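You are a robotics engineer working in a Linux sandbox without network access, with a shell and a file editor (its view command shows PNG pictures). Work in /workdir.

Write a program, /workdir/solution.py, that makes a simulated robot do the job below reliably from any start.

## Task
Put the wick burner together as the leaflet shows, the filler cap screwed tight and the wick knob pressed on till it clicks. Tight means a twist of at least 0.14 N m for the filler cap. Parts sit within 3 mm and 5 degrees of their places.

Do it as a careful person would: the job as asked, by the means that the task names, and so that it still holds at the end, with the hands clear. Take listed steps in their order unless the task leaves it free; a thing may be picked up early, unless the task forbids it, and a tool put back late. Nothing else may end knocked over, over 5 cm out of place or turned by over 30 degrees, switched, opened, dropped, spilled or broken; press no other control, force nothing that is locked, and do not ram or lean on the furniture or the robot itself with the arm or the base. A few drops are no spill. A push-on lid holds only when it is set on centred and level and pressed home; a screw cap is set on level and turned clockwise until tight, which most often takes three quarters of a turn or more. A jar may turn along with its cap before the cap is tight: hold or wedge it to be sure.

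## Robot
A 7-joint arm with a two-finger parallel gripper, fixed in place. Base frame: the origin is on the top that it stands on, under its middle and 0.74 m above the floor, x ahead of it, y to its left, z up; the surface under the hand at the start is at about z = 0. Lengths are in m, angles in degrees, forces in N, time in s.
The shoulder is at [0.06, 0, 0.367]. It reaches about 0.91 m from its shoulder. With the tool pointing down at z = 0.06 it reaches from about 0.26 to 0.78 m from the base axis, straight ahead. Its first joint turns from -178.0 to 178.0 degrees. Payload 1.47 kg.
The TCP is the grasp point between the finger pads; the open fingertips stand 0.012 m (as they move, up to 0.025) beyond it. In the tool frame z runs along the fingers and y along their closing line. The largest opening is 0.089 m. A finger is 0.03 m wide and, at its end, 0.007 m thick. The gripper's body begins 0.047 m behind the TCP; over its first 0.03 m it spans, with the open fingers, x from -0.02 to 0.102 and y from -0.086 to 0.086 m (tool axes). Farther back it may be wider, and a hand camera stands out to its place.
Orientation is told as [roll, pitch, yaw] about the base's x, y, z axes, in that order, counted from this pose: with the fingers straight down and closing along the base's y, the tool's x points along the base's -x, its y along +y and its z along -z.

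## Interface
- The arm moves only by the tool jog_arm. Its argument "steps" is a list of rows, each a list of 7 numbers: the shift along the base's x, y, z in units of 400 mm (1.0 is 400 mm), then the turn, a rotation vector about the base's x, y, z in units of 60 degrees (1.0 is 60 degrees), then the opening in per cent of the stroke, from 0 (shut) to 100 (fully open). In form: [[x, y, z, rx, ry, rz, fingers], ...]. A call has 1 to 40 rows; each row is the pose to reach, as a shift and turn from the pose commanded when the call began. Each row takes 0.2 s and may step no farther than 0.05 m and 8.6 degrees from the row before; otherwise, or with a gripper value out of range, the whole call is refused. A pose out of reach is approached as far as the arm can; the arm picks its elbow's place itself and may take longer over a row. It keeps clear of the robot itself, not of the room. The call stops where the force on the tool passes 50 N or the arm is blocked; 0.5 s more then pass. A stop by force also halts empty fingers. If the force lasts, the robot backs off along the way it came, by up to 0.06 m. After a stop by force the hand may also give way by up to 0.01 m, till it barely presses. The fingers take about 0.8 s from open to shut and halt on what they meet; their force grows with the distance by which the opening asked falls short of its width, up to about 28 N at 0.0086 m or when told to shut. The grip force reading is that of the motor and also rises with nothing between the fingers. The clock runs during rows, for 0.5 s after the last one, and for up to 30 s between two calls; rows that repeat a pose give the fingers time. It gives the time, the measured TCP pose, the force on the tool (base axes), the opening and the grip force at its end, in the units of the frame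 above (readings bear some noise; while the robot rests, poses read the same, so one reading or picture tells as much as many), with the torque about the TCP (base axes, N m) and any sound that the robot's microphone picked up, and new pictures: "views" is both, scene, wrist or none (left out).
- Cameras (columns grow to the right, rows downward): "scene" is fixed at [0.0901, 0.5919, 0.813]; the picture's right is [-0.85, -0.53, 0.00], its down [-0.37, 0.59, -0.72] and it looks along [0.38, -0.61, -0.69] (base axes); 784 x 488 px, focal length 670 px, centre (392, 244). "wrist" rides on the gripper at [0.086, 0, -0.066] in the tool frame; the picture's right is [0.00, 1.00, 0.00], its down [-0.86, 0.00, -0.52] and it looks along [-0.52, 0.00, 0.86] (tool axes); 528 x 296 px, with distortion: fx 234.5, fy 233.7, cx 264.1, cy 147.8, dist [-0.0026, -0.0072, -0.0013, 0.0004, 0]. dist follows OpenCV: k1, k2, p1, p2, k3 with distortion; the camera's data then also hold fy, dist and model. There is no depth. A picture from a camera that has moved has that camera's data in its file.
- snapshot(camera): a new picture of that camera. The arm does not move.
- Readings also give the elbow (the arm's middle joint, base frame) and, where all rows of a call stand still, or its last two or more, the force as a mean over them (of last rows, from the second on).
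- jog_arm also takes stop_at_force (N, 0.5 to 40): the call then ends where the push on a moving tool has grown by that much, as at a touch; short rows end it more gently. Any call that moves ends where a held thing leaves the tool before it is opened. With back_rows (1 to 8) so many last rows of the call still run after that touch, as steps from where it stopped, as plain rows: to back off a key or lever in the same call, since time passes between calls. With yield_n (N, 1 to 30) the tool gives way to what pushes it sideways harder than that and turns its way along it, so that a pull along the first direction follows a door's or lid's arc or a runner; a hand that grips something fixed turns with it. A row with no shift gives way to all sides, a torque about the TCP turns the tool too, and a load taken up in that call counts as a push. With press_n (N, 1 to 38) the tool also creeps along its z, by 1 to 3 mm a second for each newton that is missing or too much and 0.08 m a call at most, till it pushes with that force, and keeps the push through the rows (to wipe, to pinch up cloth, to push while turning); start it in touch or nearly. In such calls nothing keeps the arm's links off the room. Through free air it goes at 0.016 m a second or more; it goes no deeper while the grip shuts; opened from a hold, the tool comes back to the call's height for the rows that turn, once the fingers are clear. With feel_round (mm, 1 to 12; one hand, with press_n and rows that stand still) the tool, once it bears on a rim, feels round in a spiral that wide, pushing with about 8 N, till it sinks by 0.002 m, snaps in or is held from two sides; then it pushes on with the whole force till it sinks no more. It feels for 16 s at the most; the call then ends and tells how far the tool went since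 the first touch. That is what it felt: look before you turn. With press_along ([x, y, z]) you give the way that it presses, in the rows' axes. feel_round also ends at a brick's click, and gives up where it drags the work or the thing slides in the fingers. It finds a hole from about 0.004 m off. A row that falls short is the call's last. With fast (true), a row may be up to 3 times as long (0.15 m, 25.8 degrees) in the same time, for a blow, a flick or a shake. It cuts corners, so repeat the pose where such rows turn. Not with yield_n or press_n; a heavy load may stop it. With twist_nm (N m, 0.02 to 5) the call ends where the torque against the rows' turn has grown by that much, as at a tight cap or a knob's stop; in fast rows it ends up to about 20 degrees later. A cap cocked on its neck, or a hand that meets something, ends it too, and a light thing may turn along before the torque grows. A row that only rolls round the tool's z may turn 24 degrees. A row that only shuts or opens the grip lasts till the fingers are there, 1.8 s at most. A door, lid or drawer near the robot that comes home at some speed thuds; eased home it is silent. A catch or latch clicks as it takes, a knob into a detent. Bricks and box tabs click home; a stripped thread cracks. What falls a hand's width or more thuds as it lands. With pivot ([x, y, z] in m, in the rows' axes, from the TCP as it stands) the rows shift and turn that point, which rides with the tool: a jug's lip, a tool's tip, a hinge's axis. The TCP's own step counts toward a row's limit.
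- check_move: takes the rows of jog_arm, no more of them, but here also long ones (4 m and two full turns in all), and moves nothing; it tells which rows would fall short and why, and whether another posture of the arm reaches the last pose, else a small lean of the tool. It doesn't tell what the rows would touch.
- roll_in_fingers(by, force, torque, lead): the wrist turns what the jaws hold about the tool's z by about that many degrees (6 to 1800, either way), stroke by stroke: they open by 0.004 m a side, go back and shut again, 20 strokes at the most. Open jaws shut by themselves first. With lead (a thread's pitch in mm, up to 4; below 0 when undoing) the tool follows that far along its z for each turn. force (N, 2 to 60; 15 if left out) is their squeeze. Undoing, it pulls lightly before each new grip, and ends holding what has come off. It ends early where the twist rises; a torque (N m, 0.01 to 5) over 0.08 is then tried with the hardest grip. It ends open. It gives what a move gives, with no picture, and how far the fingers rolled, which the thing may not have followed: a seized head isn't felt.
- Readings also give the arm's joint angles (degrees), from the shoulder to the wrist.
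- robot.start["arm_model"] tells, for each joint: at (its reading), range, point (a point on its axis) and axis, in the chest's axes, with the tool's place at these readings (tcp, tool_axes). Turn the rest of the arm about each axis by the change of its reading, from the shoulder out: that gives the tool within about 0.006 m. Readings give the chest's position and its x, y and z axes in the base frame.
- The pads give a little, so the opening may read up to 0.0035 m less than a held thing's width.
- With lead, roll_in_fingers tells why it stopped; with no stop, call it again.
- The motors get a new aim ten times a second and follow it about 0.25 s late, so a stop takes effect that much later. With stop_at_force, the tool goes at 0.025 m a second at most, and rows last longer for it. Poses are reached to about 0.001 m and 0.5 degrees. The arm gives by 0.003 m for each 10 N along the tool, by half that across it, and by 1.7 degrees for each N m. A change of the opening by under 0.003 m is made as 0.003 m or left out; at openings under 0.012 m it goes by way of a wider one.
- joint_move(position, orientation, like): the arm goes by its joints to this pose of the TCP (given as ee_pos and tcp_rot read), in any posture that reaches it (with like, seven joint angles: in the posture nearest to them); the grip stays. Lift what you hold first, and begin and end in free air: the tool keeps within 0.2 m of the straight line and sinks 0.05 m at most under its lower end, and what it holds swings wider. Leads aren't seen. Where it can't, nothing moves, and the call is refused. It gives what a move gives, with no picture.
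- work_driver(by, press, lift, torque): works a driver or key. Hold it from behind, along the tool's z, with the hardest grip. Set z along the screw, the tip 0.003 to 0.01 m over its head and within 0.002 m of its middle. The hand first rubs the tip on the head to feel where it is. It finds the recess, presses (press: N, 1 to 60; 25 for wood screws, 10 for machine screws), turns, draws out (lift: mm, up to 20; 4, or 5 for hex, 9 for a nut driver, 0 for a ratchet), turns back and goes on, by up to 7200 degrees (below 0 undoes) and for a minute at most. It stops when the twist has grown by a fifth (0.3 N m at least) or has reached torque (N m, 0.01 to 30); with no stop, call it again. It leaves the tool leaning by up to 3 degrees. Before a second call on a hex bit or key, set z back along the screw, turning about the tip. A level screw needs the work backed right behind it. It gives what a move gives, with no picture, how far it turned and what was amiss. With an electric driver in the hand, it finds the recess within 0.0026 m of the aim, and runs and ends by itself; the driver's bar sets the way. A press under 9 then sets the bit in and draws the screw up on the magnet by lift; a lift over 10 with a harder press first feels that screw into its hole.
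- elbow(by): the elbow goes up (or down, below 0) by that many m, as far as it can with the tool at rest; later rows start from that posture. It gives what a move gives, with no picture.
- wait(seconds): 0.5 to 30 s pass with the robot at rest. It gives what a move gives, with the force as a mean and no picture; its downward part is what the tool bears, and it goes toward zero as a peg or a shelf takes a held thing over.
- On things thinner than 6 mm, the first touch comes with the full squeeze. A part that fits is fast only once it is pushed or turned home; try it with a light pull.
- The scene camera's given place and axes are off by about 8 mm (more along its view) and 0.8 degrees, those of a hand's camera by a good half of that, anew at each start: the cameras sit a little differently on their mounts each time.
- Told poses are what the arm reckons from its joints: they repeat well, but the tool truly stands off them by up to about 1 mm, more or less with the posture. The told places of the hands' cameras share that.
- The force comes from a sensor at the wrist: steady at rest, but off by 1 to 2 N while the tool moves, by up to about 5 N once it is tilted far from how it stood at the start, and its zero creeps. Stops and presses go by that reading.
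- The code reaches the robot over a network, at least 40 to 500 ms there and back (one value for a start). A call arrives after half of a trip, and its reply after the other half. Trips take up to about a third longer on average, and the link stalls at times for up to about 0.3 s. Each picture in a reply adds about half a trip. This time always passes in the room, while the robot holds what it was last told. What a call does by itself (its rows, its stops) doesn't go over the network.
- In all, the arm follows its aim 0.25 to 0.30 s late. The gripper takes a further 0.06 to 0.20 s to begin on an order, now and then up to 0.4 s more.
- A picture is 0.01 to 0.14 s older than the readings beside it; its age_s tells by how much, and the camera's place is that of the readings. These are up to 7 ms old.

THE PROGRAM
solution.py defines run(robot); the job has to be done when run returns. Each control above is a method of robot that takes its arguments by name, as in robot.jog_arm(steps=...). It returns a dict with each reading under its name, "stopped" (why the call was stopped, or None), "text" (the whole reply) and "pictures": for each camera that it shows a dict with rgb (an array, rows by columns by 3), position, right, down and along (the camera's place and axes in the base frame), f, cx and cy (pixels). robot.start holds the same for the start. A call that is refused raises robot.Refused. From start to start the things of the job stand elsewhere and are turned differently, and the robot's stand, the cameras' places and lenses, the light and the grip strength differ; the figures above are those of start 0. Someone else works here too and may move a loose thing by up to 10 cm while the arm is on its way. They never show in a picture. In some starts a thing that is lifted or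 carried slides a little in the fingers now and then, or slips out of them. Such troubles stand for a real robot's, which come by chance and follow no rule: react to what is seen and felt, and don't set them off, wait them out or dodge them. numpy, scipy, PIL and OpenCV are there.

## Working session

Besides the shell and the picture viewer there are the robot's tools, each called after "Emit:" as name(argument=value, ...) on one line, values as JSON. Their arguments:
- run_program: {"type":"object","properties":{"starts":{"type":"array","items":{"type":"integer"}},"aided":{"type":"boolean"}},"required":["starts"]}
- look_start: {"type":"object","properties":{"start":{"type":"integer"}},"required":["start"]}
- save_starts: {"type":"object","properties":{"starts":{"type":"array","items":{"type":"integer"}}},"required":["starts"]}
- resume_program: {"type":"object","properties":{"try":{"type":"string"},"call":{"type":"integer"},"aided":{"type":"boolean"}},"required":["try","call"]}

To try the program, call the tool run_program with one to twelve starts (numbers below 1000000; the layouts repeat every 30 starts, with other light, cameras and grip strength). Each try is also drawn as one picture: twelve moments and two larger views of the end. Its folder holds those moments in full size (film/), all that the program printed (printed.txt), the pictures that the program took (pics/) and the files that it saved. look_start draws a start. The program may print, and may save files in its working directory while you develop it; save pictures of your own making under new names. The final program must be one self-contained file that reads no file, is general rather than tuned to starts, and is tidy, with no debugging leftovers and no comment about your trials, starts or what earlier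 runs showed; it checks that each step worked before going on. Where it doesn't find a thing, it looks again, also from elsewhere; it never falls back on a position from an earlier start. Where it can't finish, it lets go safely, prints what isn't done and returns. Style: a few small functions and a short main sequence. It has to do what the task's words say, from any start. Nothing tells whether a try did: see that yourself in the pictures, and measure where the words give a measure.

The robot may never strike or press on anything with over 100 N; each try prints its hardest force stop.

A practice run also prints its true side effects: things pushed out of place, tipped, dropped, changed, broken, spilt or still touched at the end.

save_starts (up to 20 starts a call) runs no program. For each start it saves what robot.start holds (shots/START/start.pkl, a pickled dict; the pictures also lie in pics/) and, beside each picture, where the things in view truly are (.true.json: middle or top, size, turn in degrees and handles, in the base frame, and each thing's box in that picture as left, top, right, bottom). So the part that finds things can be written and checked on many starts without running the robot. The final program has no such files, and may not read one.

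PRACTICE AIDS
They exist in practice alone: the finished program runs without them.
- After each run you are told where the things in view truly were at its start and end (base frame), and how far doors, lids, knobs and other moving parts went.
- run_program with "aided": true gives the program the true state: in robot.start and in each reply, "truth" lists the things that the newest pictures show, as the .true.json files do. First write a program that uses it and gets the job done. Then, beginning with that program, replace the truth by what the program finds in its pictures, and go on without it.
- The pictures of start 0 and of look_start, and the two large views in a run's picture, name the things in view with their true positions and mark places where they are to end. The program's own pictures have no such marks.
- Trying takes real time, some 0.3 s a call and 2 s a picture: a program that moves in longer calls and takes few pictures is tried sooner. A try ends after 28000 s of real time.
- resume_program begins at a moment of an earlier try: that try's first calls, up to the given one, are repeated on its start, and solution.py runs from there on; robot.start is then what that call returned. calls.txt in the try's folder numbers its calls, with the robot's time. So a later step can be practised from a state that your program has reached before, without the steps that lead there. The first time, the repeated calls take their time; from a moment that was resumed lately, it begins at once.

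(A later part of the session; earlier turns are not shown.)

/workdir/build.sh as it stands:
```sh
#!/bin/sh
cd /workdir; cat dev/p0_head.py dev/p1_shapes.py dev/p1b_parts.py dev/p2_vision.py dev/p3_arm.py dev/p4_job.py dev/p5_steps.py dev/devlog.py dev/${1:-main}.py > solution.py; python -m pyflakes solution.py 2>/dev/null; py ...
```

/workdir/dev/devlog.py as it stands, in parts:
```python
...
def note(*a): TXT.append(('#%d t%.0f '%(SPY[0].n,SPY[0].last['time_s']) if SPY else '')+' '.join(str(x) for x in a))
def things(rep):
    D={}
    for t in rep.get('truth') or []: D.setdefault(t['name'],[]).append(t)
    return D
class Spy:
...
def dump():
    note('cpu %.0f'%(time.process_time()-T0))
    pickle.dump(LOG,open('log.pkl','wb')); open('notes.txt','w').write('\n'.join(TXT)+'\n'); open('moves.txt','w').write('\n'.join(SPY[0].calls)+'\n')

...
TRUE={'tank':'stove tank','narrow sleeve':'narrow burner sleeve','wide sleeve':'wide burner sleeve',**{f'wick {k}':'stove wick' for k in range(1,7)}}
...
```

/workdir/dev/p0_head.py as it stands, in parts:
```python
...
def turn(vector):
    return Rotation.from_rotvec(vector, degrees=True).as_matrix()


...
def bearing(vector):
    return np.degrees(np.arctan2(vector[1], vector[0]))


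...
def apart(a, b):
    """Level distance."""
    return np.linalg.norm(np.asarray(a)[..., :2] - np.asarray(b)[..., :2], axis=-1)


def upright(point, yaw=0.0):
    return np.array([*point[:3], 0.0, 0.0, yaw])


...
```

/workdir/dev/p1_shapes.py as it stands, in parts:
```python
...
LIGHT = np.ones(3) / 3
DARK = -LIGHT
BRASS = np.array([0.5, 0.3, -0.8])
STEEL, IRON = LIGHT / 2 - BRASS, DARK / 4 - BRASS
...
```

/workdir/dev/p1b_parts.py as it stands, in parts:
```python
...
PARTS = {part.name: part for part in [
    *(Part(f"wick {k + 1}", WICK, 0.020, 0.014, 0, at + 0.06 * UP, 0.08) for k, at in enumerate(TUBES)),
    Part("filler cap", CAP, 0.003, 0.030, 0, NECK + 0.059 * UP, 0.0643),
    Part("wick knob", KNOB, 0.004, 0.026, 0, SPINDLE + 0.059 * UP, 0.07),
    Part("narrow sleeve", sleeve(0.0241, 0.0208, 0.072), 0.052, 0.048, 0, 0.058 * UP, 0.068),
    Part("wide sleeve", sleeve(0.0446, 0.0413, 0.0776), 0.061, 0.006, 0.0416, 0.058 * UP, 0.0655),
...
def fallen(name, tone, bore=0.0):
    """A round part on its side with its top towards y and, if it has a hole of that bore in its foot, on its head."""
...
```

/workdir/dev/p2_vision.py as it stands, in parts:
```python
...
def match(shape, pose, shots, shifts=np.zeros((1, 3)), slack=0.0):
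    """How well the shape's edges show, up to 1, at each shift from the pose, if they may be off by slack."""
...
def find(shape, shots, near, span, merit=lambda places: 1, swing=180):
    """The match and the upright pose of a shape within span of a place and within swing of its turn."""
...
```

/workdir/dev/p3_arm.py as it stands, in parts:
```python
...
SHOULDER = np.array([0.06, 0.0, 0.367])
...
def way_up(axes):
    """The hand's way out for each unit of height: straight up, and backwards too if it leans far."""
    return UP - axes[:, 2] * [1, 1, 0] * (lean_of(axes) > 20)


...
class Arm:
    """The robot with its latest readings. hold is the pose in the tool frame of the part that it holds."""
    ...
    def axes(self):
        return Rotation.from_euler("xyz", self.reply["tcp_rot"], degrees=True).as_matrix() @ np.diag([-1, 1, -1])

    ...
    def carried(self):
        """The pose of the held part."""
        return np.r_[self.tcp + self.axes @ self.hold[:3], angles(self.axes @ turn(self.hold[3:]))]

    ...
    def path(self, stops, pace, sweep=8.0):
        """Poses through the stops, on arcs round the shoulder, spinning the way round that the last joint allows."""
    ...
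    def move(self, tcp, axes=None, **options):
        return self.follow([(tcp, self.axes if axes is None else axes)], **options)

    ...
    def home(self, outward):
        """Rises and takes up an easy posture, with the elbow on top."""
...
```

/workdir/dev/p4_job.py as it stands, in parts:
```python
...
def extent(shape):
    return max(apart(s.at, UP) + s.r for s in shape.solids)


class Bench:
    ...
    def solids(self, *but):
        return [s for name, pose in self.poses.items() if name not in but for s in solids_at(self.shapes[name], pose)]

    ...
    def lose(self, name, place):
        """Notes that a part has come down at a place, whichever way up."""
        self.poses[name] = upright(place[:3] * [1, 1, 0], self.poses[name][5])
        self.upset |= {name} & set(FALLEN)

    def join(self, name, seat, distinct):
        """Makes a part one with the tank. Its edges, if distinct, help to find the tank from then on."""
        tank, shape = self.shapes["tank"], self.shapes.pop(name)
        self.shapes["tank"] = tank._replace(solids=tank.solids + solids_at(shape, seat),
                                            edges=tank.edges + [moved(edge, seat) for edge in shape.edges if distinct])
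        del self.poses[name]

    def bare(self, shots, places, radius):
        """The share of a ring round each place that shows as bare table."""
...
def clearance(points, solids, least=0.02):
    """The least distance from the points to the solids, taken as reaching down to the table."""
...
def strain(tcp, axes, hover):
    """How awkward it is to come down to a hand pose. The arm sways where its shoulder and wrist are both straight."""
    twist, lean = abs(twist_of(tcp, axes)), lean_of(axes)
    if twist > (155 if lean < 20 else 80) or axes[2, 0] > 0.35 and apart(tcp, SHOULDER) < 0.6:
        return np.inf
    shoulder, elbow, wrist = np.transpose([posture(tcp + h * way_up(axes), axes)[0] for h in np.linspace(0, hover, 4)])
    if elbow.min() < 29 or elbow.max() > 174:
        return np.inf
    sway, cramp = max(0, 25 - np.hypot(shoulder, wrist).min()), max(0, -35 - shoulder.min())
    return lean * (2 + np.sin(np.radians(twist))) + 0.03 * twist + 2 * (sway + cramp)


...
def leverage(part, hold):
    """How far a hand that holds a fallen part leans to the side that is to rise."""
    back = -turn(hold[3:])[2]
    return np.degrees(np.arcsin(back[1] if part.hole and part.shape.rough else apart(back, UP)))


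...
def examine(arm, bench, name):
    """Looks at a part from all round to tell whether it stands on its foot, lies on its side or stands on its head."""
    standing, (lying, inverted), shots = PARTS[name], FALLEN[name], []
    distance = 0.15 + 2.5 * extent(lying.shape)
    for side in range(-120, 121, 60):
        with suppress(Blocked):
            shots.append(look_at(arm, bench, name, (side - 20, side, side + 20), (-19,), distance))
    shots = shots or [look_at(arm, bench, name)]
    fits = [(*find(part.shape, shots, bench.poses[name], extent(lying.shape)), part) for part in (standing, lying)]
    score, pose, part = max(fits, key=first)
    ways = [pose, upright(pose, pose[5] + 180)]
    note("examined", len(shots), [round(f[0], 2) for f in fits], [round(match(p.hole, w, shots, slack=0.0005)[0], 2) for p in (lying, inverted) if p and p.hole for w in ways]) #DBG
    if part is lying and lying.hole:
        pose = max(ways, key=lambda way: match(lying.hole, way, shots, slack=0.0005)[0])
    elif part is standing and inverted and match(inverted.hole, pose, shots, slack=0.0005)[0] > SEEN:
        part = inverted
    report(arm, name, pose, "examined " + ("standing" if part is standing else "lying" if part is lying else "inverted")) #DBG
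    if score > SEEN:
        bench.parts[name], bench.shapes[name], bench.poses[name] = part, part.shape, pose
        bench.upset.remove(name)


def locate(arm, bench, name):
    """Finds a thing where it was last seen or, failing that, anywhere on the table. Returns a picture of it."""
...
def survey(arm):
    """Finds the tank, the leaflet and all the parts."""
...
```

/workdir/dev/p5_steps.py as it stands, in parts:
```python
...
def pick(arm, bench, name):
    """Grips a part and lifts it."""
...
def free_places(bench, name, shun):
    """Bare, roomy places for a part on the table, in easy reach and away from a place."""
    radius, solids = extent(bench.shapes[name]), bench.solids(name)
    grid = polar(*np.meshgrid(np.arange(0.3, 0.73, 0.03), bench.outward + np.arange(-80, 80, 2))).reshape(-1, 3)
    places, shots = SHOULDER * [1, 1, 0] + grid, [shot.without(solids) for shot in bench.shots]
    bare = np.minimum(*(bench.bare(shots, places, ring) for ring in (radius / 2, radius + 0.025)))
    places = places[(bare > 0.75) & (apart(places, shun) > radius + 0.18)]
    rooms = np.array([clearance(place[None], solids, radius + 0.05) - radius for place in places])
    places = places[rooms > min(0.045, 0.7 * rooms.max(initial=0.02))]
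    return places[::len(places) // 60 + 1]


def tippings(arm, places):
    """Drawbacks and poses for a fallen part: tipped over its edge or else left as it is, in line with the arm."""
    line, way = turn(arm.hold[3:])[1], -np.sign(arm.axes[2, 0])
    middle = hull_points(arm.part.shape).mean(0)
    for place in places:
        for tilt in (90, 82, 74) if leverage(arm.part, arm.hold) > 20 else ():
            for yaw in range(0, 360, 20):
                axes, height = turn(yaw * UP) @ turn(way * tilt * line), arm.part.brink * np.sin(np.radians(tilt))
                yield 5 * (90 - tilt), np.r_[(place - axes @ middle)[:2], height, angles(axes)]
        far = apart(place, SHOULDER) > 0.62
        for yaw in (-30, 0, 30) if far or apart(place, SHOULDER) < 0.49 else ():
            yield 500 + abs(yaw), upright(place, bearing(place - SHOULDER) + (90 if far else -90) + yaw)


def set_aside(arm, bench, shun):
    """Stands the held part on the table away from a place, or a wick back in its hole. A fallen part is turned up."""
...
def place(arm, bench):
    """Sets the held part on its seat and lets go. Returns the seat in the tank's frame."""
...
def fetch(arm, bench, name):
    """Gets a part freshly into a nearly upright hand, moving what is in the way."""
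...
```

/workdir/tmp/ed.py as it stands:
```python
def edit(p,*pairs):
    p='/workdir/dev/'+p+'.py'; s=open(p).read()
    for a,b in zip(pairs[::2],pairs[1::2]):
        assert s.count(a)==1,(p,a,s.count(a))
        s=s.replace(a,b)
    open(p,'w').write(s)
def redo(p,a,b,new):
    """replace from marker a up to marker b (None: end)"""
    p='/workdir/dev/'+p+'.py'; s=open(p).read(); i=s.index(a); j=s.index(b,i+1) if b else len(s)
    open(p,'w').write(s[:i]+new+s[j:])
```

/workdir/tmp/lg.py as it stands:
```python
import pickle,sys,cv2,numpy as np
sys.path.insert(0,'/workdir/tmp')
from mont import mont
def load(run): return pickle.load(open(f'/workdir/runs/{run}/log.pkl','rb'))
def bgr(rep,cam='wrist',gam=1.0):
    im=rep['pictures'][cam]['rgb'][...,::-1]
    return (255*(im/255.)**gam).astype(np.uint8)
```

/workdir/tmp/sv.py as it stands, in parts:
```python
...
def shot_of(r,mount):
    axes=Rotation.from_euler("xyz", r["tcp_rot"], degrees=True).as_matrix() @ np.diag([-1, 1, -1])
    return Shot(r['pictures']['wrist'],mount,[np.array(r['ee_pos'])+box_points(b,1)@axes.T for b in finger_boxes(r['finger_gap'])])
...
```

View /workdir/tmp/a.png

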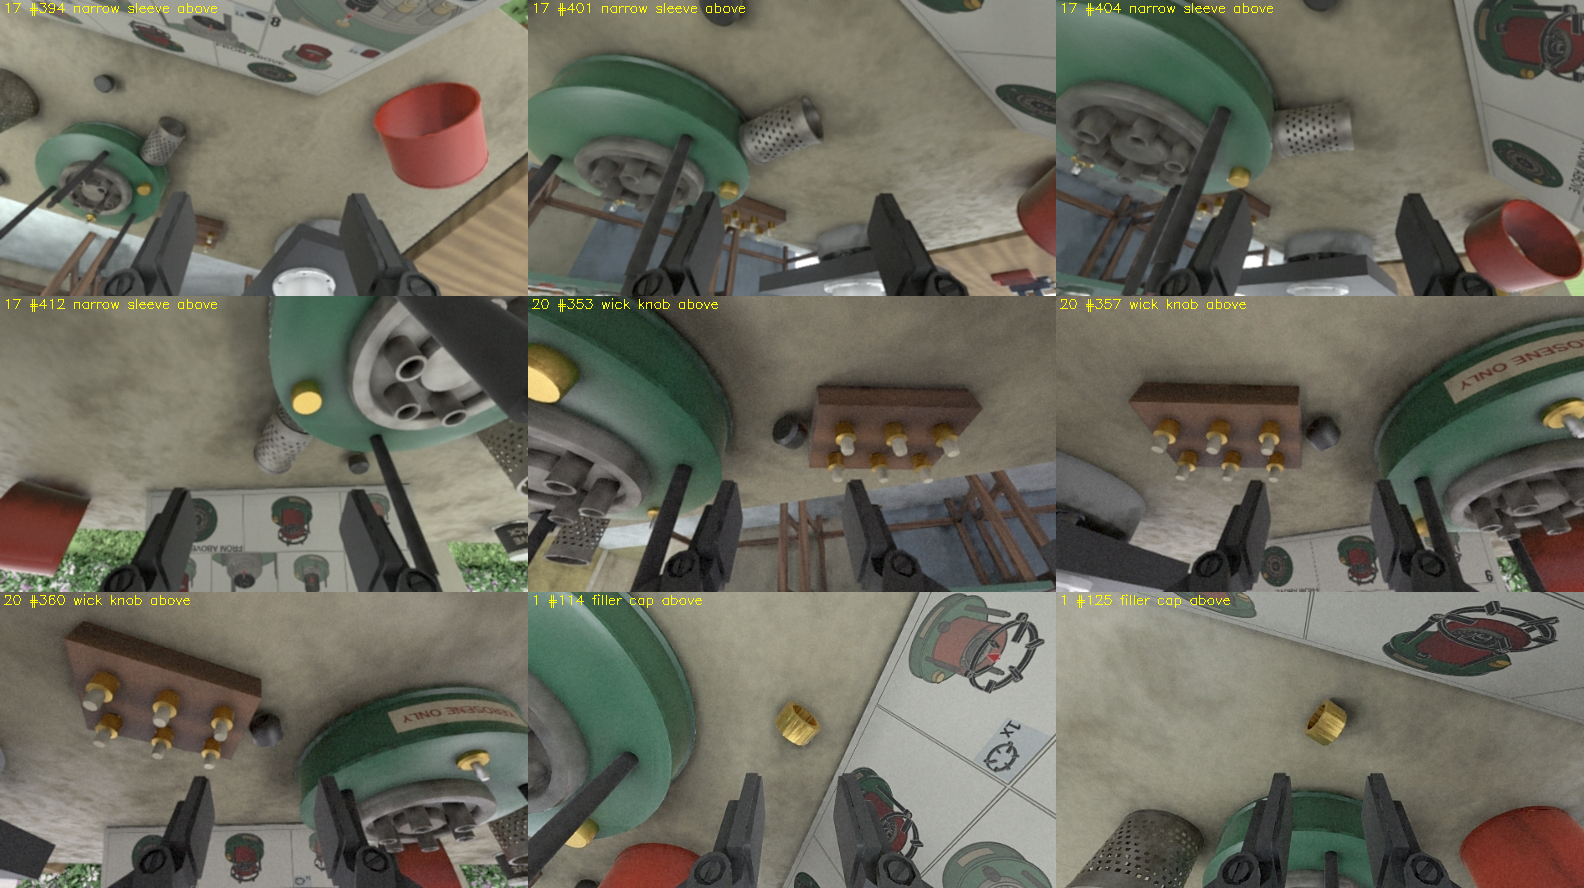

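```bash
cd /workdir && python - <<'E'
exec(open('tmp/ed.py').read())
edit('p4_job','''    if twist > (155 if lean < 20 else 80) or axes[2, 0] > 0.35 and apart(tcp, SHOULDER) < 0.6:
        return np.inf
''','''    if lean < 20 or axes[2, 0] < 0:
        allowed = twist < (155 if lean < 20 else 80)
    else:
        allowed = 135 < twist < 165 or twist < 80 and apart(tcp, SHOULDER) > 0.6
    if not allowed:
        return np.inf
''','''    distance = 0.15 + 2.5 * extent(lying.shape)
''','''    distance = 0.12 + 2.5 * extent(lying.shape)
''')
edit('p5_steps','''    rooms = np.array([clearance(place[None], solids, radius + 0.05) - radius for place in places])
''','''    rooms = np.array([clearance(place[None], solids, radius + 0.05) - radius for place in places])
    rooms[bench.bare(shots, places, radius + 0.07) < 0.8] *= 0.6
''','''        far = apart(place, SHOULDER) > 0.62
        for yaw in (-30, 0, 30) if far or apart(place, SHOULDER) < 0.49 else ():
            yield 500 + abs(yaw), upright(place, bearing(place - SHOULDER) + (90 if far else -90) + yaw)
''','''        for yaw in (-25, 0, 25):
            cost = 500 + abs(yaw) + 2000 * max(0, apart(place, SHOULDER) - 0.47)
            yield cost, upright(place, bearing(place - SHOULDER) - 90 + yaw)
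''')
E
cat > dev/e13.py <<'E'
def safely(arm, bench, name, job):
    for _ in range(2):
        try:
            return job()
        except Trouble as t:
            note("TROUBLE", name, t); print(name, t)
            if isinstance(t, Slipped): bench.lose(arm.part.name, arm.carried); arm.part = None
            arm.move(arm.tcp + 0.06 * way_up(arm.axes), pace=0.008)


def knock(arm, bench, name, twice):
    fetch(arm, bench, name); set_aside(arm, bench, SHOULDER); arm.home(bench.outward)
    bench.parts[name] = PARTS[name]._replace(brink=PARTS[name].shape.solids[0].r)
    pick(arm, bench, name); note("tip 1 from", arm.axes[:, 2]); set_aside(arm, bench, SHOULDER); note("top towards", bearing(turn(arm.carried[3:])[:, 2]))
    if twice:
        arm.home(bench.outward); locate(arm, bench, name)
        bench.poses[name][5] += 180
        for _ in range(2):
            pick(arm, bench, name); good = leverage(arm.part, arm.hold) > 20; set_aside(arm, bench, SHOULDER)
            if good: break
            arm.home(bench.outward); locate(arm, bench, name); bench.poses[name][5] += 180


def run(robot):
    robot = Spy(robot)
    arm = Arm(robot)
    try:
        bench = survey(arm)
        for name in ("filler cap", "wick knob", "narrow sleeve", "wide sleeve"):
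            note("===== knock", name); arm.tried.clear()
            safely(arm, bench, name, lambda: knock(arm, bench, name, name in ("filler cap", "wick knob")))
            note("===== right", name); arm.tried.clear()
            safely(arm, bench, name, lambda: (fetch(arm, bench, name), set_aside(arm, bench, SHOULDER), locate(arm, bench, name)))
            if arm.part or robot.last["time_s"] > 1500: break
    finally:
        dump()
E
./build.sh e13; cat > tmp/t2.py <<'E'
import sys; sys.path.insert(0,'/workdir/tmp')
from sv import *
def shots_of(run,calls):
    L=load(run); m=[r for t,r in L if t=='mount'][0]
    R=[r for t,r in L if isinstance(r,dict) and r.get('call') in calls]
    return [shot_of(r,m) for r in R],R
if __name__=='__main__':
  for run,name,calls in (('028_start17','narrow sleeve',(397,401,404,408,412)),('028_start17','narrow sleeve',(394,)),('028_start17','wide sleeve',(660,663,666,669)),('028_start17','wide sleeve',(657,)),('028_start17','wide sleeve',(743,))):
    S,R=shots_of(run,calls); t=[things(r)[TRUE[name]][0] for r in R if TRUE[name] in things(r)][-1]; c=np.array(t['centre'])*[1,1,0]
    out=[]
    for tn,tone in dict(DARK=DARK,NB=-BRASS,IRON=IRON,STEEL=STEEL,S4=LIGHT/4-BRASS).items():
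        s,p=find(fallen(name,tone)[0].shape,S,upright(c),.02); out.append('%s %.2f %.0fmm %.0f'%(tn,s,1e3*apart(p,c),p[5]))
    print(name,t['tilt'],t['yaw'],'|'.join(out),'| standing %.2f'%find(PARTS[name].shape,S,upright(c),.03)[0])
E
python tmp/t2.py
```

```text
narrow sleeve 90 166.0 DARK 0.17 26mm 71|NB 0.12 1mm -12|IRON 0.10 3mm -21|STEEL 0.22 0mm -14|S4 0.20 0mm -14 | standing 0.09
narrow sleeve 90 166.0 DARK 0.39 20mm 26|NB 0.10 16mm 73|IRON 0.13 29mm 80|STEEL 0.34 25mm -16|S4 0.22 15mm 74 | standing 0.17
wide sleeve 90 180.0 DARK 0.20 2mm -4|NB 0.18 2mm -1|IRON 0.27 1mm -1|STEEL 0.10 26mm -17|S4 0.11 5mm -14 | standing 0.08
wide sleeve 90 180.0 DARK 0.47 1mm -1|NB 0.22 3mm 0|IRON 0.33 1mm -1|STEEL 0.18 19mm 56|S4 0.15 19mm 55 | standing 0.16
wide sleeve 90 180.0 DARK 0.00 30mm -12|NB 0.00 30mm -12|IRON 0.00 30mm -12|STEEL 0.00 30mm -12|S4 0.00 30mm -12 | standing 0.00
```

```bash
cd /workdir && cat > tmp/t3.py <<'E'
import sys; sys.path.insert(0,'/workdir/tmp')
from t2 import *
import sv
def grainy(S,k):
    out=[]
    for s in S:
        s=copy(s); g=np.log(s.rgb.mean(-1)+8); d=np.abs(g-cv2.medianBlur(g,5)); gr=cv2.blur(d,(k,k))
        s.rgb=s.rgb.copy(); s.rgb[...,1]=gr*600; out.append(s)
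    return out
for run,name,calls in (('028_start17','narrow sleeve',(397,401,404,408,412)),('028_start17','narrow sleeve',(394,)),('028_start17','wide sleeve',(660,663,666,669)),('028_start17','wide sleeve',(657,))):
    S,R=shots_of(run,calls); t=[things(r)[TRUE[name]][0] for r in R if TRUE[name] in things(r)][-1]; c=np.array(t['centre'])*[1,1,0]
    out=[]; P=upright(c,t['yaw'])
    for tn,tone in dict(DARK=DARK,NB=-BRASS,IRON=IRON,STEEL=STEEL).items():
        out.append(tn+' '+' '.join('%.2f'%match(fallen(name,tone)[0].shape,P,S,slack=sl)[0] for sl in (0,.002,.004,.007)))
    print(name,'|'.join(out))
    G=grainy(S,3); print('   grain',*['%.2f'%match(fallen(name,np.array([0,.4,0]))[0].shape,P,G,slack=sl)[0] for sl in (0,.002,.004,.007)])
E
python tmp/t3.py
```

```text
narrow sleeve DARK -0.18 -0.10 -0.01 -0.00|NB 0.13 0.17 0.18 0.20|IRON 0.02 0.11 0.17 0.20|STEEL 0.22 0.21 0.14 0.10
   grain 0.25 0.40 0.53 0.55
narrow sleeve DARK -0.23 -0.20 -0.14 -0.09|NB 0.06 0.11 0.13 0.15|IRON -0.05 0.01 0.06 0.10|STEEL 0.24 0.21 0.14 0.09
   grain 0.05 0.14 0.35 0.61
wide sleeve DARK 0.14 0.21 0.31 0.36|NB 0.16 0.27 0.30 0.30|IRON 0.25 0.42 0.48 0.49|STEEL -0.01 -0.01 -0.07 -0.11
   grain 0.43 0.59 0.62 0.60
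wide sleeve DARK 0.45 0.52 0.55 0.55|NB 0.17 0.30 0.35 0.36|IRON 0.33 0.48 0.55 0.57|STEEL -0.16 -0.14 -0.13 -0.17
   grain 0.49 0.60 0.62 0.62
```

Emit:
run_program(starts=[0,15,31,33], aided=true)

```text
start 0: the program ran to its end; ended at 1130 s after 581 calls; force stops 0; side effects: none; picture: runs/029_start0/film.png
truly, at the start (base frame, m): stove tank middle [0.501, -0.11, 0.086], turned 171.0 degrees; stove wick middle [0.367, 0.105, 0.025], turned -174.0 degrees; stove wick middle [0.331, 0.101, 0.025], turned -174.0 degrees; stove wick middle [0.295, 0.097, 0.025], turned -174.0 degrees; stove wick middle [0.371, 0.069, 0.025], turned -174.0 degrees; stove wick middle [0.335, 0.065, 0.025], turned -174.0 degrees; stove wick middle [0.299, 0.061, 0.025], turned -174.0 degrees; narrow burner sleeve middle [0.647, 0.085, 0.036], turned -175.0 degrees; flame spreader middle [0.733, 0.088, 0.012], turned -157.0 degrees; wide burner sleeve middle [0.687, -0.095, 0.039], turned -179.0 degrees; wind shield middle [0.258, -0.111, 0.049], turned 175.0 degrees; pan support middle [0.851, -0.244, 0.013], turned 164.0 degrees; filler cap middle [0.822, 0.021, 0.009], turned -162.0 degrees; wick knob middle [0.205, 0.031, 0.011], turned -149.0 degrees; wick holder middle [0.333, 0.083, 0.011], turned -174.0 degrees
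truly, at the end (base frame, m): stove tank middle [0.501, -0.11, 0.086], turned 171.0 degrees; stove wick middle [0.367, 0.105, 0.025], turned -174.0 degrees; stove wick middle [0.331, 0.101, 0.025], turned -174.0 degrees; stove wick middle [0.295, 0.097, 0.025], turned -174.0 degrees; stove wick middle [0.371, 0.069, 0.025], turned -174.0 degrees; stove wick middle [0.335, 0.065, 0.025], turned -174.0 degrees; stove wick middle [0.299, 0.061, 0.025], turned -174.0 degrees; narrow burner sleeve middle [0.506, 0.059, 0.024], turned -88.0 degrees; flame spreader middle [0.733, 0.088, 0.012], turned -157.0 degrees; wide burner sleeve middle [0.669, 0.015, 0.045], turned 27.0 degrees; wind shield middle [0.258, -0.111, 0.049], turned 175.0 degrees; pan support middle [0.851, -0.244, 0.013], turned 164.0 degrees; filler cap middle [0.708, -0.235, 0.009], turned -165.0 degrees; wick knob middle [0.624, -0.205, 0.011], turned -73.0 degrees
wick knob the grip missed
narrow sleeve it is out of reach
narrow sleeve it is out of reach
wide sleeve it is out of reach
wide sleeve it is out of reach

start 15: the program ran to its end; ended at 1770 s after 838 calls; force stops 0; side effects: none; picture: runs/029_start15/film.png
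truly, at the start (base frame, m): stove tank middle [0.516, -0.029, 0.086], turned -179.0 degrees; stove wick middle [0.318, 0.085, 0.025], turned -179.0 degrees; stove wick middle [0.282, 0.084, 0.025], turned -179.0 degrees; stove wick middle [0.246, 0.083, 0.025], turned -179.0 degrees; stove wick middle [0.318, 0.049, 0.025], turned -179.0 degrees; stove wick middle [0.282, 0.048, 0.025], turned -179.0 degrees; stove wick middle [0.246, 0.047, 0.025], turned -179.0 degrees; narrow burner sleeve middle [0.665, -0.025, 0.036], turned -179.0 degrees; flame spreader middle [0.709, 0.087, 0.012], turned -169.0 degrees; wide burner sleeve middle [0.691, -0.132, 0.039], turned 179.0 degrees; wind shield middle [0.256, -0.156, 0.049], turned 163.0 degrees; pan support middle [0.853, -0.18, 0.013], turned -169.0 degrees; filler cap middle [0.828, 0.066, 0.009], turned 172.0 degrees; wick knob middle [0.157, 0.028, 0.011], turned -160.0 degrees; leaflet middle [0.466, -0.382, 0.133], turned -176.0 degrees; wick holder middle [0.282, 0.066, 0.011], turned -179.0 degrees
truly, at the end (base frame, m): stove tank middle [0.516, -0.029, 0.086], turned -179.0 degrees; stove wick middle [0.318, 0.085, 0.025], turned -179.0 degrees; stove wick middle [0.282, 0.084, 0.025], turned -179.0 degrees; stove wick middle [0.246, 0.083, 0.025], turned -179.0 degrees; stove wick middle [0.318, 0.049, 0.025], turned -179.0 degrees; stove wick middle [0.282, 0.048, 0.025], turned -179.0 degrees; stove wick middle [0.246, 0.047, 0.025], turned -179.0 degrees; narrow burner sleeve middle [0.597, -0.192, 0.036], turned 119.0 degrees; flame spreader middle [0.709, 0.087, 0.012], turned -169.0 degrees; wide burner sleeve middle [0.694, -0.126, 0.039], turned 179.0 degrees; wind shield middle [0.256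, -0.156, 0.049], turned 163.0 degrees; pan support middle [0.853, -0.18, 0.013], turned -169.0 degrees; filler cap middle [0.514, -0.201, 0.015], turned -116.0 degrees; wick knob middle [0.752, 0.004, 0.011], turned 111.0 degrees; leaflet middle [0.466, -0.382, 0.133], turned -176.0 degrees; stove black tin middle [0.95, -0.43, 0.033], turned -160.0 degrees
filler cap the filler cap slipped out of the fingers
filler cap the filler cap slipped out of the fingers

start 31: the program ran to its end; ended at 570 s after 270 calls; force stops 0; side effects: ws knob is still touched; picture: runs/029_start31/film.png
truly, at the start (base frame, m): stove tank middle [0.513, -0.093, 0.086], turned 179.0 degrees; stove wick middle [0.327, 0.056, 0.025], turned -176.0 degrees; stove wick middle [0.291, 0.054, 0.025], turned -176.0 degrees; stove wick middle [0.256, 0.051, 0.025], turned -176.0 degrees; stove wick middle [0.33, 0.021, 0.025], turned -176.0 degrees; stove wick middle [0.294, 0.018, 0.025], turned -176.0 degrees; stove wick middle [0.258, 0.015, 0.025], turned -176.0 degrees; narrow burner sleeve middle [0.571, 0.087, 0.036], turned -163.0 degrees; flame spreader middle [0.705, 0.091, 0.012], turned -155.0 degrees; wide burner sleeve middle [0.681, -0.085, 0.039], turned -179.0 degrees; wind shield middle [0.285, -0.168, 0.049], turned 179.0 degrees; pan support middle [0.857, -0.179, 0.013], turned 151.0 degrees; filler cap middle [0.731, 0.002, 0.009], turned -176.0 degrees; wick knob middle [0.233, -0.064, 0.011], turned -158.0 degrees; wick holder middle [0.293, 0.036, 0.011], turned -176.0 degrees
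truly, at the end (base frame, m): stove tank middle [0.513, -0.093, 0.086], turned 179.0 degrees; stove wick middle [0.327, 0.056, 0.025], turned -176.0 degrees; stove wick middle [0.291, 0.054, 0.025], turned -176.0 degrees; stove wick middle [0.256, 0.051, 0.025], turned -176.0 degrees; stove wick middle [0.33, 0.021, 0.025], turned -176.0 degrees; stove wick middle [0.294, 0.018, 0.025], turned -176.0 degrees; stove wick middle [0.258, 0.015, 0.025], turned -176.0 degrees; narrow burner sleeve middle [0.571, 0.087, 0.036], turned -163.0 degrees; flame spreader middle [0.705, 0.091, 0.012], turned -155.0 degrees; wide burner sleeve middle [0.681, -0.085, 0.039], turned -179.0 degrees; wind shield middle [0.285, -0.168, 0.049], turned 179.0 degrees; pan support middle [0.857, -0.179, 0.013], turned 151.0 degrees; filler cap middle [0.435, -0.249, 0.009], turned -157.0 degrees; wick knob middle [0.652, -0.239, 0.167], turned -106.0 degrees; leaflet middle [0.464, -0.418, 0.133], turned 179.0 degrees; stove black tin middle [0.95, -0.43, 0.033], turned -160.0 degrees
wick knob the hand cannot get there
wick knob the hand cannot get there
wick knob the hand cannot get there
wick knob the hand cannot get there

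start 33: the program ran to its end; ended at 336 s after 152 calls; force stops 0; side effects: ws filler is still touched; picture: runs/029_start33/film.png
truly, at the start (base frame, m): stove tank middle [0.5, -0.033, 0.086], turned 170.0 degrees; stove wick middle [0.331, 0.045, 0.025], turned 173.0 degrees; stove wick middle [0.295, 0.049, 0.025], turned 173.0 degrees; stove wick middle [0.259, 0.054, 0.025], turned 173.0 degrees; stove wick middle [0.326, 0.009, 0.025], turned 173.0 degrees; stove wick middle [0.29, 0.014, 0.025], turned 173.0 degrees; stove wick middle [0.255, 0.018, 0.025], turned 173.0 degrees; narrow burner sleeve middle [0.665, 0.089, 0.036], turned -177.0 degrees; flame spreader middle [0.757, 0.093, 0.012], turned -167.0 degrees; wide burner sleeve middle [0.702, -0.126, 0.039], turned 167.0 degrees; wind shield middle [0.275, -0.198, 0.049], turned -143.0 degrees; pan support middle [0.863, -0.169, 0.013], turned -173.0 degrees; filler cap middle [0.773, -0.034, 0.009], turned -161.0 degrees; wick knob middle [0.197, 0.072, 0.011], turned -144.0 degrees; wick holder middle [0.293, 0.031, 0.011], turned 173.0 degrees
truly, at the end (base frame, m): stove tank middle [0.5, -0.033, 0.086], turned 170.0 degrees; stove wick middle [0.331, 0.045, 0.025], turned 173.0 degrees; stove wick middle [0.295, 0.049, 0.025], turned 173.0 degrees; stove wick middle [0.259, 0.054, 0.025], turned 173.0 degrees; stove wick middle [0.326, 0.009, 0.025], turned 173.0 degrees; stove wick middle [0.29, 0.014, 0.025], turned 173.0 degrees; stove wick middle [0.255, 0.018, 0.025], turned 173.0 degrees; narrow burner sleeve middle [0.665, 0.089, 0.036], turned -177.0 degrees; flame spreader middle [0.757, 0.093, 0.012], turned -167.0 degrees; wide burner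 sleeve middle [0.702, -0.126, 0.039], turned 167.0 degrees; wind shield middle [0.275, -0.198, 0.049], turned -143.0 degrees; pan support middle [0.863, -0.169, 0.013], turned -173.0 degrees; filler cap middle [0.422, -0.305, 0.215], turned 161.0 degrees; wick knob middle [0.197, 0.072, 0.011], turned -144.0 degrees; leaflet middle [0.427, -0.427, 0.133], turned -179.0 degrees; wick holder middle [0.293, 0.031, 0.011], turned 173.0 degrees
filler cap the filler cap slipped out of the fingers
filler cap the filler cap slipped out of the fingers
filler cap the hand cannot get there
filler cap the hand cannot get there
```

```bash
cd /workdir && ls && wc -l dev/*.py && cat build.sh && cat dev/p0_head.py dev/p1_shapes.py dev/p1b_parts.py
```

```text
build.sh
dev
pics
runs
shots
solution.py
start0
tmp
   42 dev/base.py
   36 dev/devlog.py
   17 dev/e1.py
   17 dev/e10.py
   14 dev/e11.py
   14 dev/e12.py
   36 dev/e13.py
   26 dev/e2.py
   40 dev/e3.py
   27 dev/e4.py
   25 dev/e5.py
   18 dev/e6.py
   15 dev/e7.py
   22 dev/e8.py
   10 dev/e9.py
   14 dev/main.py
   66 dev/p0_head.py
   88 dev/p1_shapes.py
   83 dev/p1b_parts.py
  179 dev/p2_vision.py
  219 dev/p3_arm.py
  309 dev/p4_job.py
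  290 dev/p5_steps.py
 1607 total
#!/bin/sh
cd /workdir; cat dev/p0_head.py dev/p1_shapes.py dev/p1b_parts.py dev/p2_vision.py dev/p3_arm.py dev/p4_job.py dev/p5_steps.py dev/devlog.py dev/${1:-main}.py > solution.py; python -m pyflakes solution.py 2>/dev/null; python -c "exec(open('/workdir/solution.py').read())"
"""Assembles the wick burner in the leaflet's order: wicks, filler cap, knob, sleeves, spreader, shield, pan support.

Lengths are in m and angles in degrees. A pose is [x, y, z, rotation vector] in the base frame, with the
origin at the middle of a part's foot. The hand is aimed by its heading (the way its camera sticks out) and
its lean about the closing line (above 0 the camera rises).
"""
from collections import namedtuple
from contextlib import suppress
from copy import copy
from operator import itemgetter

import cv2
import numpy as np
from scipy.optimize import least_squares
from scipy.spatial.transform import Rotation

UP = np.array([0.0, 0.0, 1.0])
first = itemgetter(0)


class Trouble(Exception):
    """A step did not work."""


class Blocked(Trouble):
    """There is no way for the hand."""


class Slipped(Trouble):
    """The held part has left the fingers."""


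def turn(vector):
    return Rotation.from_rotvec(vector, degrees=True).as_matrix()


def angles(matrix):
    return Rotation.from_matrix(matrix).as_rotvec(degrees=True)


def polar(radius, angle, z=0.0):
    angle = np.radians(angle)
    return np.stack(np.broadcast_arrays(radius * np.cos(angle), radius * np.sin(angle), z), -1)


def bearing(vector):
    return np.degrees(np.arctan2(vector[1], vector[0]))


def wrap(angle, period=360):
    return (angle + period / 2) % period - period / 2


def apart(a, b):
    """Level distance."""
    return np.linalg.norm(np.asarray(a)[..., :2] - np.asarray(b)[..., :2], axis=-1)


def upright(point, yaw=0.0):
    return np.array([*point[:3], 0.0, 0.0, yaw])


def placed(points, pose):
    return np.asarray(points) @ turn(pose[3:]).T + pose[:3]


# ---------------------------------------------------------------- the things' shapes

# A solid is an upright cylinder or tube. An edge gives, for a place of the eye, points on it with their directions
# along it and outward, and the tone of which its inner side has more. A shape is searched for in steps of pitch and,
# over the period in which it repeats itself, of swing. The solids of a rough shape only enclose it.
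Solid = namedtuple("Solid", "r z0 z1 at bore", defaults=(np.zeros(3), 0.0))
Shape = namedtuple("Shape", "solids edges pitch period swing rough", defaults=(0.004, 1, 1, False))
LIGHT = np.ones(3) / 3
DARK = -LIGHT
BRASS = np.array([0.5, 0.3, -0.8])
STEEL, IRON = LIGHT / 2 - BRASS, DARK / 4 - BRASS
RED = np.array([1.0, -1.0, 0.0])
GREEN = -RED


def rim(r, z, tone, half=0, at=np.zeros(3)):
    """A level circle; half keeps the part that faces the eye (1) or faces away (-1)."""
    outward = polar(1, np.linspace(0, 360, int(16 + 800 * r), endpoint=False))
    points = at + r * outward + z * UP
    along, tones = np.cross(UP, outward), np.tile(tone, (len(points), 1))

    def edge(eye):
        keep = half * ((eye - points) * outward).sum(1) >= 0
        return points[keep], along[keep], outward[keep], tones[keep]
    return edge


def line(start, end, outward, tone):
    count = int(3 + 150 * np.linalg.norm(end - start))
    along = (end - start) / np.linalg.norm(end - start)
    return np.linspace(start, end, count), *(np.tile(v, (count, 1)) for v in (along, outward, tone))


def face(start, end, height, tone):
    """An upright face on the right of a line. Its lower edge shows if the eye sees the face, else its upper edge."""
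    outward = polar(1, bearing(end - start) - 90)
    lower, upper = (line(start + z * UP, end + z * UP, outward, tone) for z in (0, height))
    return lambda eye: lower if (eye - start) @ outward > 0 else upper


def block(length, width, height, tone):
    corners = np.array([(1, 1, 0), (-1, 1, 0), (-1, -1, 0), (1, -1, 0)]) * [length, width, 0] / 2
    return [face(corners[k - 1], corners[k], height, tone) for k in range(4)]


def flanks(r, z0, z1, tone, at=np.zeros(3)):
    """The two lines that bound an upright cylinder."""
    def edge(eye):
        spread = np.degrees(np.arccos(r / max(r, apart(eye, at))))
        sides = polar(1, bearing(eye - at) + np.array([-spread, spread]))
        lines = [line(at + r * side + z0 * UP, at + r * side + z1 * UP, side, tone) for side in sides]
        return [np.concatenate(part)[:None if spread else 0] for part in zip(*lines)]
    return edge


def end(r, z, way, tone):
    """The half of a cylinder's top (way 1) or bottom (way -1) rim that bounds it."""
    def edge(eye):
        points, along, outward, tones = rim(r, z, tone, -way if eye[2] > z else way)(eye)
        return points, along, outward + way * UP, tones
    return edge


def mouth(bore):
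    """The dark hole in a part's foot, which shows only from below."""
    hole = rim(bore, 0, DARK)
    return lambda eye: [values[:None if eye[2] < -0.3 * apart(eye, UP) else 0] for values in hole(eye)]


def blade(angle, r0, r1):
    """The two faces of an arm of the pan support."""
    ends, beside = polar(np.array([r0, r1]), angle, 0.0147), polar(0.00275, angle - 90)
    return [face(*(ends + beside), 0.0106, DARK), face(*(ends[::-1] - beside), 0.0106, DARK)]


def moved(edge, pose):
    axes = turn(pose[3:])

    def moved_edge(eye):
        points, along, outward, tones = edge((eye - pose[:3]) @ axes)
        return points @ axes.T + pose[:3], along @ axes.T, outward @ axes.T, tones
    return moved_edge


def solids_at(shape, pose):
    return [s._replace(at=placed(s.at, pose) * [1, 1, 0], z0=s.z0 + pose[2], z1=s.z1 + pose[2]) for s in shape.solids]


def sleeve(r, bore, height):
    return Shape([Solid(r, 0, height, bore=bore)],
                 [rim(r, height, STEEL), rim(bore, height, DARK - STEEL), flanks(r, 0.01, height - 0.005, DARK),
                  rim(r, 0, DARK, 1)], 0.003)


TUBES, POSTS = polar(0.033, np.arange(30, 360, 60)), polar(0.082, np.arange(60, 360, 120))
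NECK, SPINDLE = polar(0.086, 120), polar(0.086, 0)
DRUM = Shape([Solid(0.1046, 0, 0.0492)],
             [rim(0.1056, 0.0492, GREEN, -1), rim(0.1056, 0, GREEN, 1), flanks(0.1056, 0.005, 0.045, GREEN),
              rim(0.0564, 0.06, RED)], 0.012)
TANK = Shape(
    [*DRUM.solids, Solid(0.056, 0, 0.0655, bore=0.0464), Solid(0.0182, 0, 0.068),
     Solid(0.0097, 0, 0.0643, NECK), Solid(0.003, 0, 0.07, SPINDLE),
     *(Solid(0.008, 0, 0.08, at) for at in TUBES), *(Solid(0.005, 0, 0.172, at) for at in POSTS)],
    [rim(0.1056, 0.0492, GREEN, -1), rim(0.0564, 0.0655, RED, -1), rim(0.0464, 0.0655, DARK, -1),
     rim(0.0182, 0.068, LIGHT), rim(0.0097, 0.0643, BRASS, -1, NECK), rim(0.0091, 0.0562, BRASS, 0, SPINDLE),
     *(rim(r, 0.08, tone, 0, at) for at in TUBES for r, tone in ((0.008, LIGHT), (0.005, DARK))),
     *(flanks(0.0049, 0.06, 0.155, DARK, at) for at in POSTS)], 0.005, 360, 360)

HOLES = np.array([(x, y, 0.004) for y in (-0.018, 0.018) for x in (-0.036, 0, 0.036)])
HOLDER = Shape([Solid(0.027, 0, 0.021, at * [1, 1, 0]) for at in HOLES],
               block(0.112, 0.076, 0.022, RED), 0.008, 180, 15)

SLOPE = np.array([0.0295, 0, 0.1325, 0, 63.2, 0])
DRAWINGS = [(-0.069, -0.157, 0.023), (0.023, -0.155, 0.025), (0.02, -0.053, 0.025), (0.015, 0.146, 0.027),
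            (0.106, -0.154, 0.024), (0.1, -0.026, 0.034), (0.099, 0.126, 0.035)]
SHEET = Shape([], [moved(edge, SLOPE) for edge in block(0.297, 0.42, 0, STEEL)
                   + [rim(r, 0, DARK, 0, np.array([x, y, 0])) for x, y, r in DRAWINGS]], 0.02, 360, 15)
LEAFLET = Shape([Solid(0.04, 0, z, np.array([0.064 - z / 2, y, 0]))
                 for y in np.linspace(-0.18, 0.18, 10) for z in np.linspace(0.04, 0.26, 6)], [])

WICK = Shape([Solid(0.0068, 0.018, 0.0316), Solid(0.0039, 0.03, 0.042)],
             [rim(0.0068, 0.0316, BRASS, -1), flanks(0.0068, 0.02, 0.0306, BRASS), rim(0.0068, 0.018, BRASS, 1),
              rim(0.0039, 0.0415, LIGHT, -1), flanks(0.0039, 0.034, 0.041, LIGHT)], 0.002)
CAP = Shape([Solid(0.0146, 0, 0.017)],
            [rim(0.0146, 0.017, BRASS, -1), rim(0.0146, 0.001, BRASS, 1), flanks(0.0146, 0.002, 0.015, BRASS)])
KNOB = Shape([Solid(0.0128, 0, 0.018), Solid(0.011, 0, 0.021)],
             [rim(0.0125, 0.0185, IRON, -1), rim(0.0128, 0.003, IRON, 1), flanks(0.0128, 0.008, 0.017, IRON)])
SPREADER = Shape([Solid(0.0271, 0.0052, 0.0088), Solid(0.0105, 0.01, 0.024)],
                 [rim(0.0271, 0.0088, IRON, -1), rim(0.0271, 0.0052, IRON, 1)])
SHIELD = Shape([Solid(0.0619, 0, 0.098, bore=0.0586)],
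               [rim(0.0619, 0.098, RED, -1), flanks(0.0613, 0.005, 0.093, RED), rim(0.0619, 0, RED, 1)], 0.008)
SUPPORT = Shape(
    [Solid(0.0762, 0, 0.0112, bore=0.0698), *(Solid(0.0086, 0, 0.012, at) for at in POSTS)],
    [rim(0.0762, 0.0112, DARK, -1), rim(0.0762, 0, DARK, 1), rim(0.0698, 0.0112, LIGHT, 1), rim(0.0698, 0, LIGHT, -1),
     *(edge for angle in range(0, 360, 60) for edge in blade(angle, 0.041 if angle % 120 else 0.054, 0.066)),
     *(rim(0.0086, 0.012, DARK, -1, at) for at in POSTS)], 0.005, 120, 120)

# A part is gripped with the fingertips at height tip, across its middle or at its wall, which has that radius, in
# any of the directions that are step apart; a leaning hand reaches ahead of the middle. On the way down to its seat,
# its foot may come to rest on a ledge. A fallen part is tipped over an edge that is brink from its middle.
Part = namedtuple("Part", "name shape tip width wall seat ledge step ahead brink hole", defaults=(10, 0.012, 0, None))
PARTS = {part.name: part for part in [
    *(Part(f"wick {k + 1}", WICK, 0.020, 0.014, 0, at + 0.06 * UP, 0.08) for k, at in enumerate(TUBES)),
    Part("filler cap", CAP, 0.003, 0.030, 0, NECK + 0.059 * UP, 0.0643),
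    Part("wick knob", KNOB, 0.004, 0.026, 0, SPINDLE + 0.059 * UP, 0.07),
    Part("narrow sleeve", sleeve(0.0241, 0.0208, 0.072), 0.052, 0.048, 0, 0.058 * UP, 0.068),
    Part("wide sleeve", sleeve(0.0446, 0.0413, 0.0776), 0.061, 0.006, 0.0416, 0.058 * UP, 0.0655),
    Part("flame spreader", SPREADER, 0.015, 0.021, 0, 0.123 * UP, 0.13),
    Part("wind shield", SHIELD, 0.081, 0.005, 0.0593, 0.052 * UP, 0.0655),
    Part("pan support", SUPPORT, 0.004, 0.026, 0.0627, 0.16 * UP, 0.172, 120)]}
WICKS = list(PARTS)[:6]


def fallen(name, tone, bore=0.0):
    """A round part on its side with its top towards y and, if it has a hole of that bore in its foot, on its head."""
    part = PARTS[name]
    r, height = part.shape.solids[0].r, max(s.z1 for s in part.shape.solids)
    on_side, on_head = np.array([0, -height / 2, r, -90, 0, 0]), np.array([0, 0, height, 180, 0, 0])
    edges = [flanks(r, 0.1 * height, 0.9 * height, tone), end(r, 0, -1, tone), end(r, height, 1, tone)]
    shape = Shape([Solid(np.hypot(r, height / 2), 0, 2 * r)], [moved(edge, on_side) for edge in edges],
                  part.shape.pitch, 180, 20, True)
    holes = [Shape([], [moved(mouth(bore), pose)]) if bore else None for pose in (on_side, on_head)]
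    tip, ahead = (r - 0.022, (0.004 - height / 2) / 0.56) if part.wall else (r / 4, 0)
    lying = part._replace(shape=shape, tip=tip, step=180, ahead=ahead, brink=height / 2, hole=holes[0])
    return lying, part._replace(brink=r, hole=holes[1]) if bore else None


FALLEN = {name: fallen(name, *look) for name, *look in [
    ("filler cap", BRASS, 0.0105), ("wick knob", IRON, 0.0035), ("narrow sleeve", DARK), ("wide sleeve", DARK),
    ("wind shield", RED)]}
```

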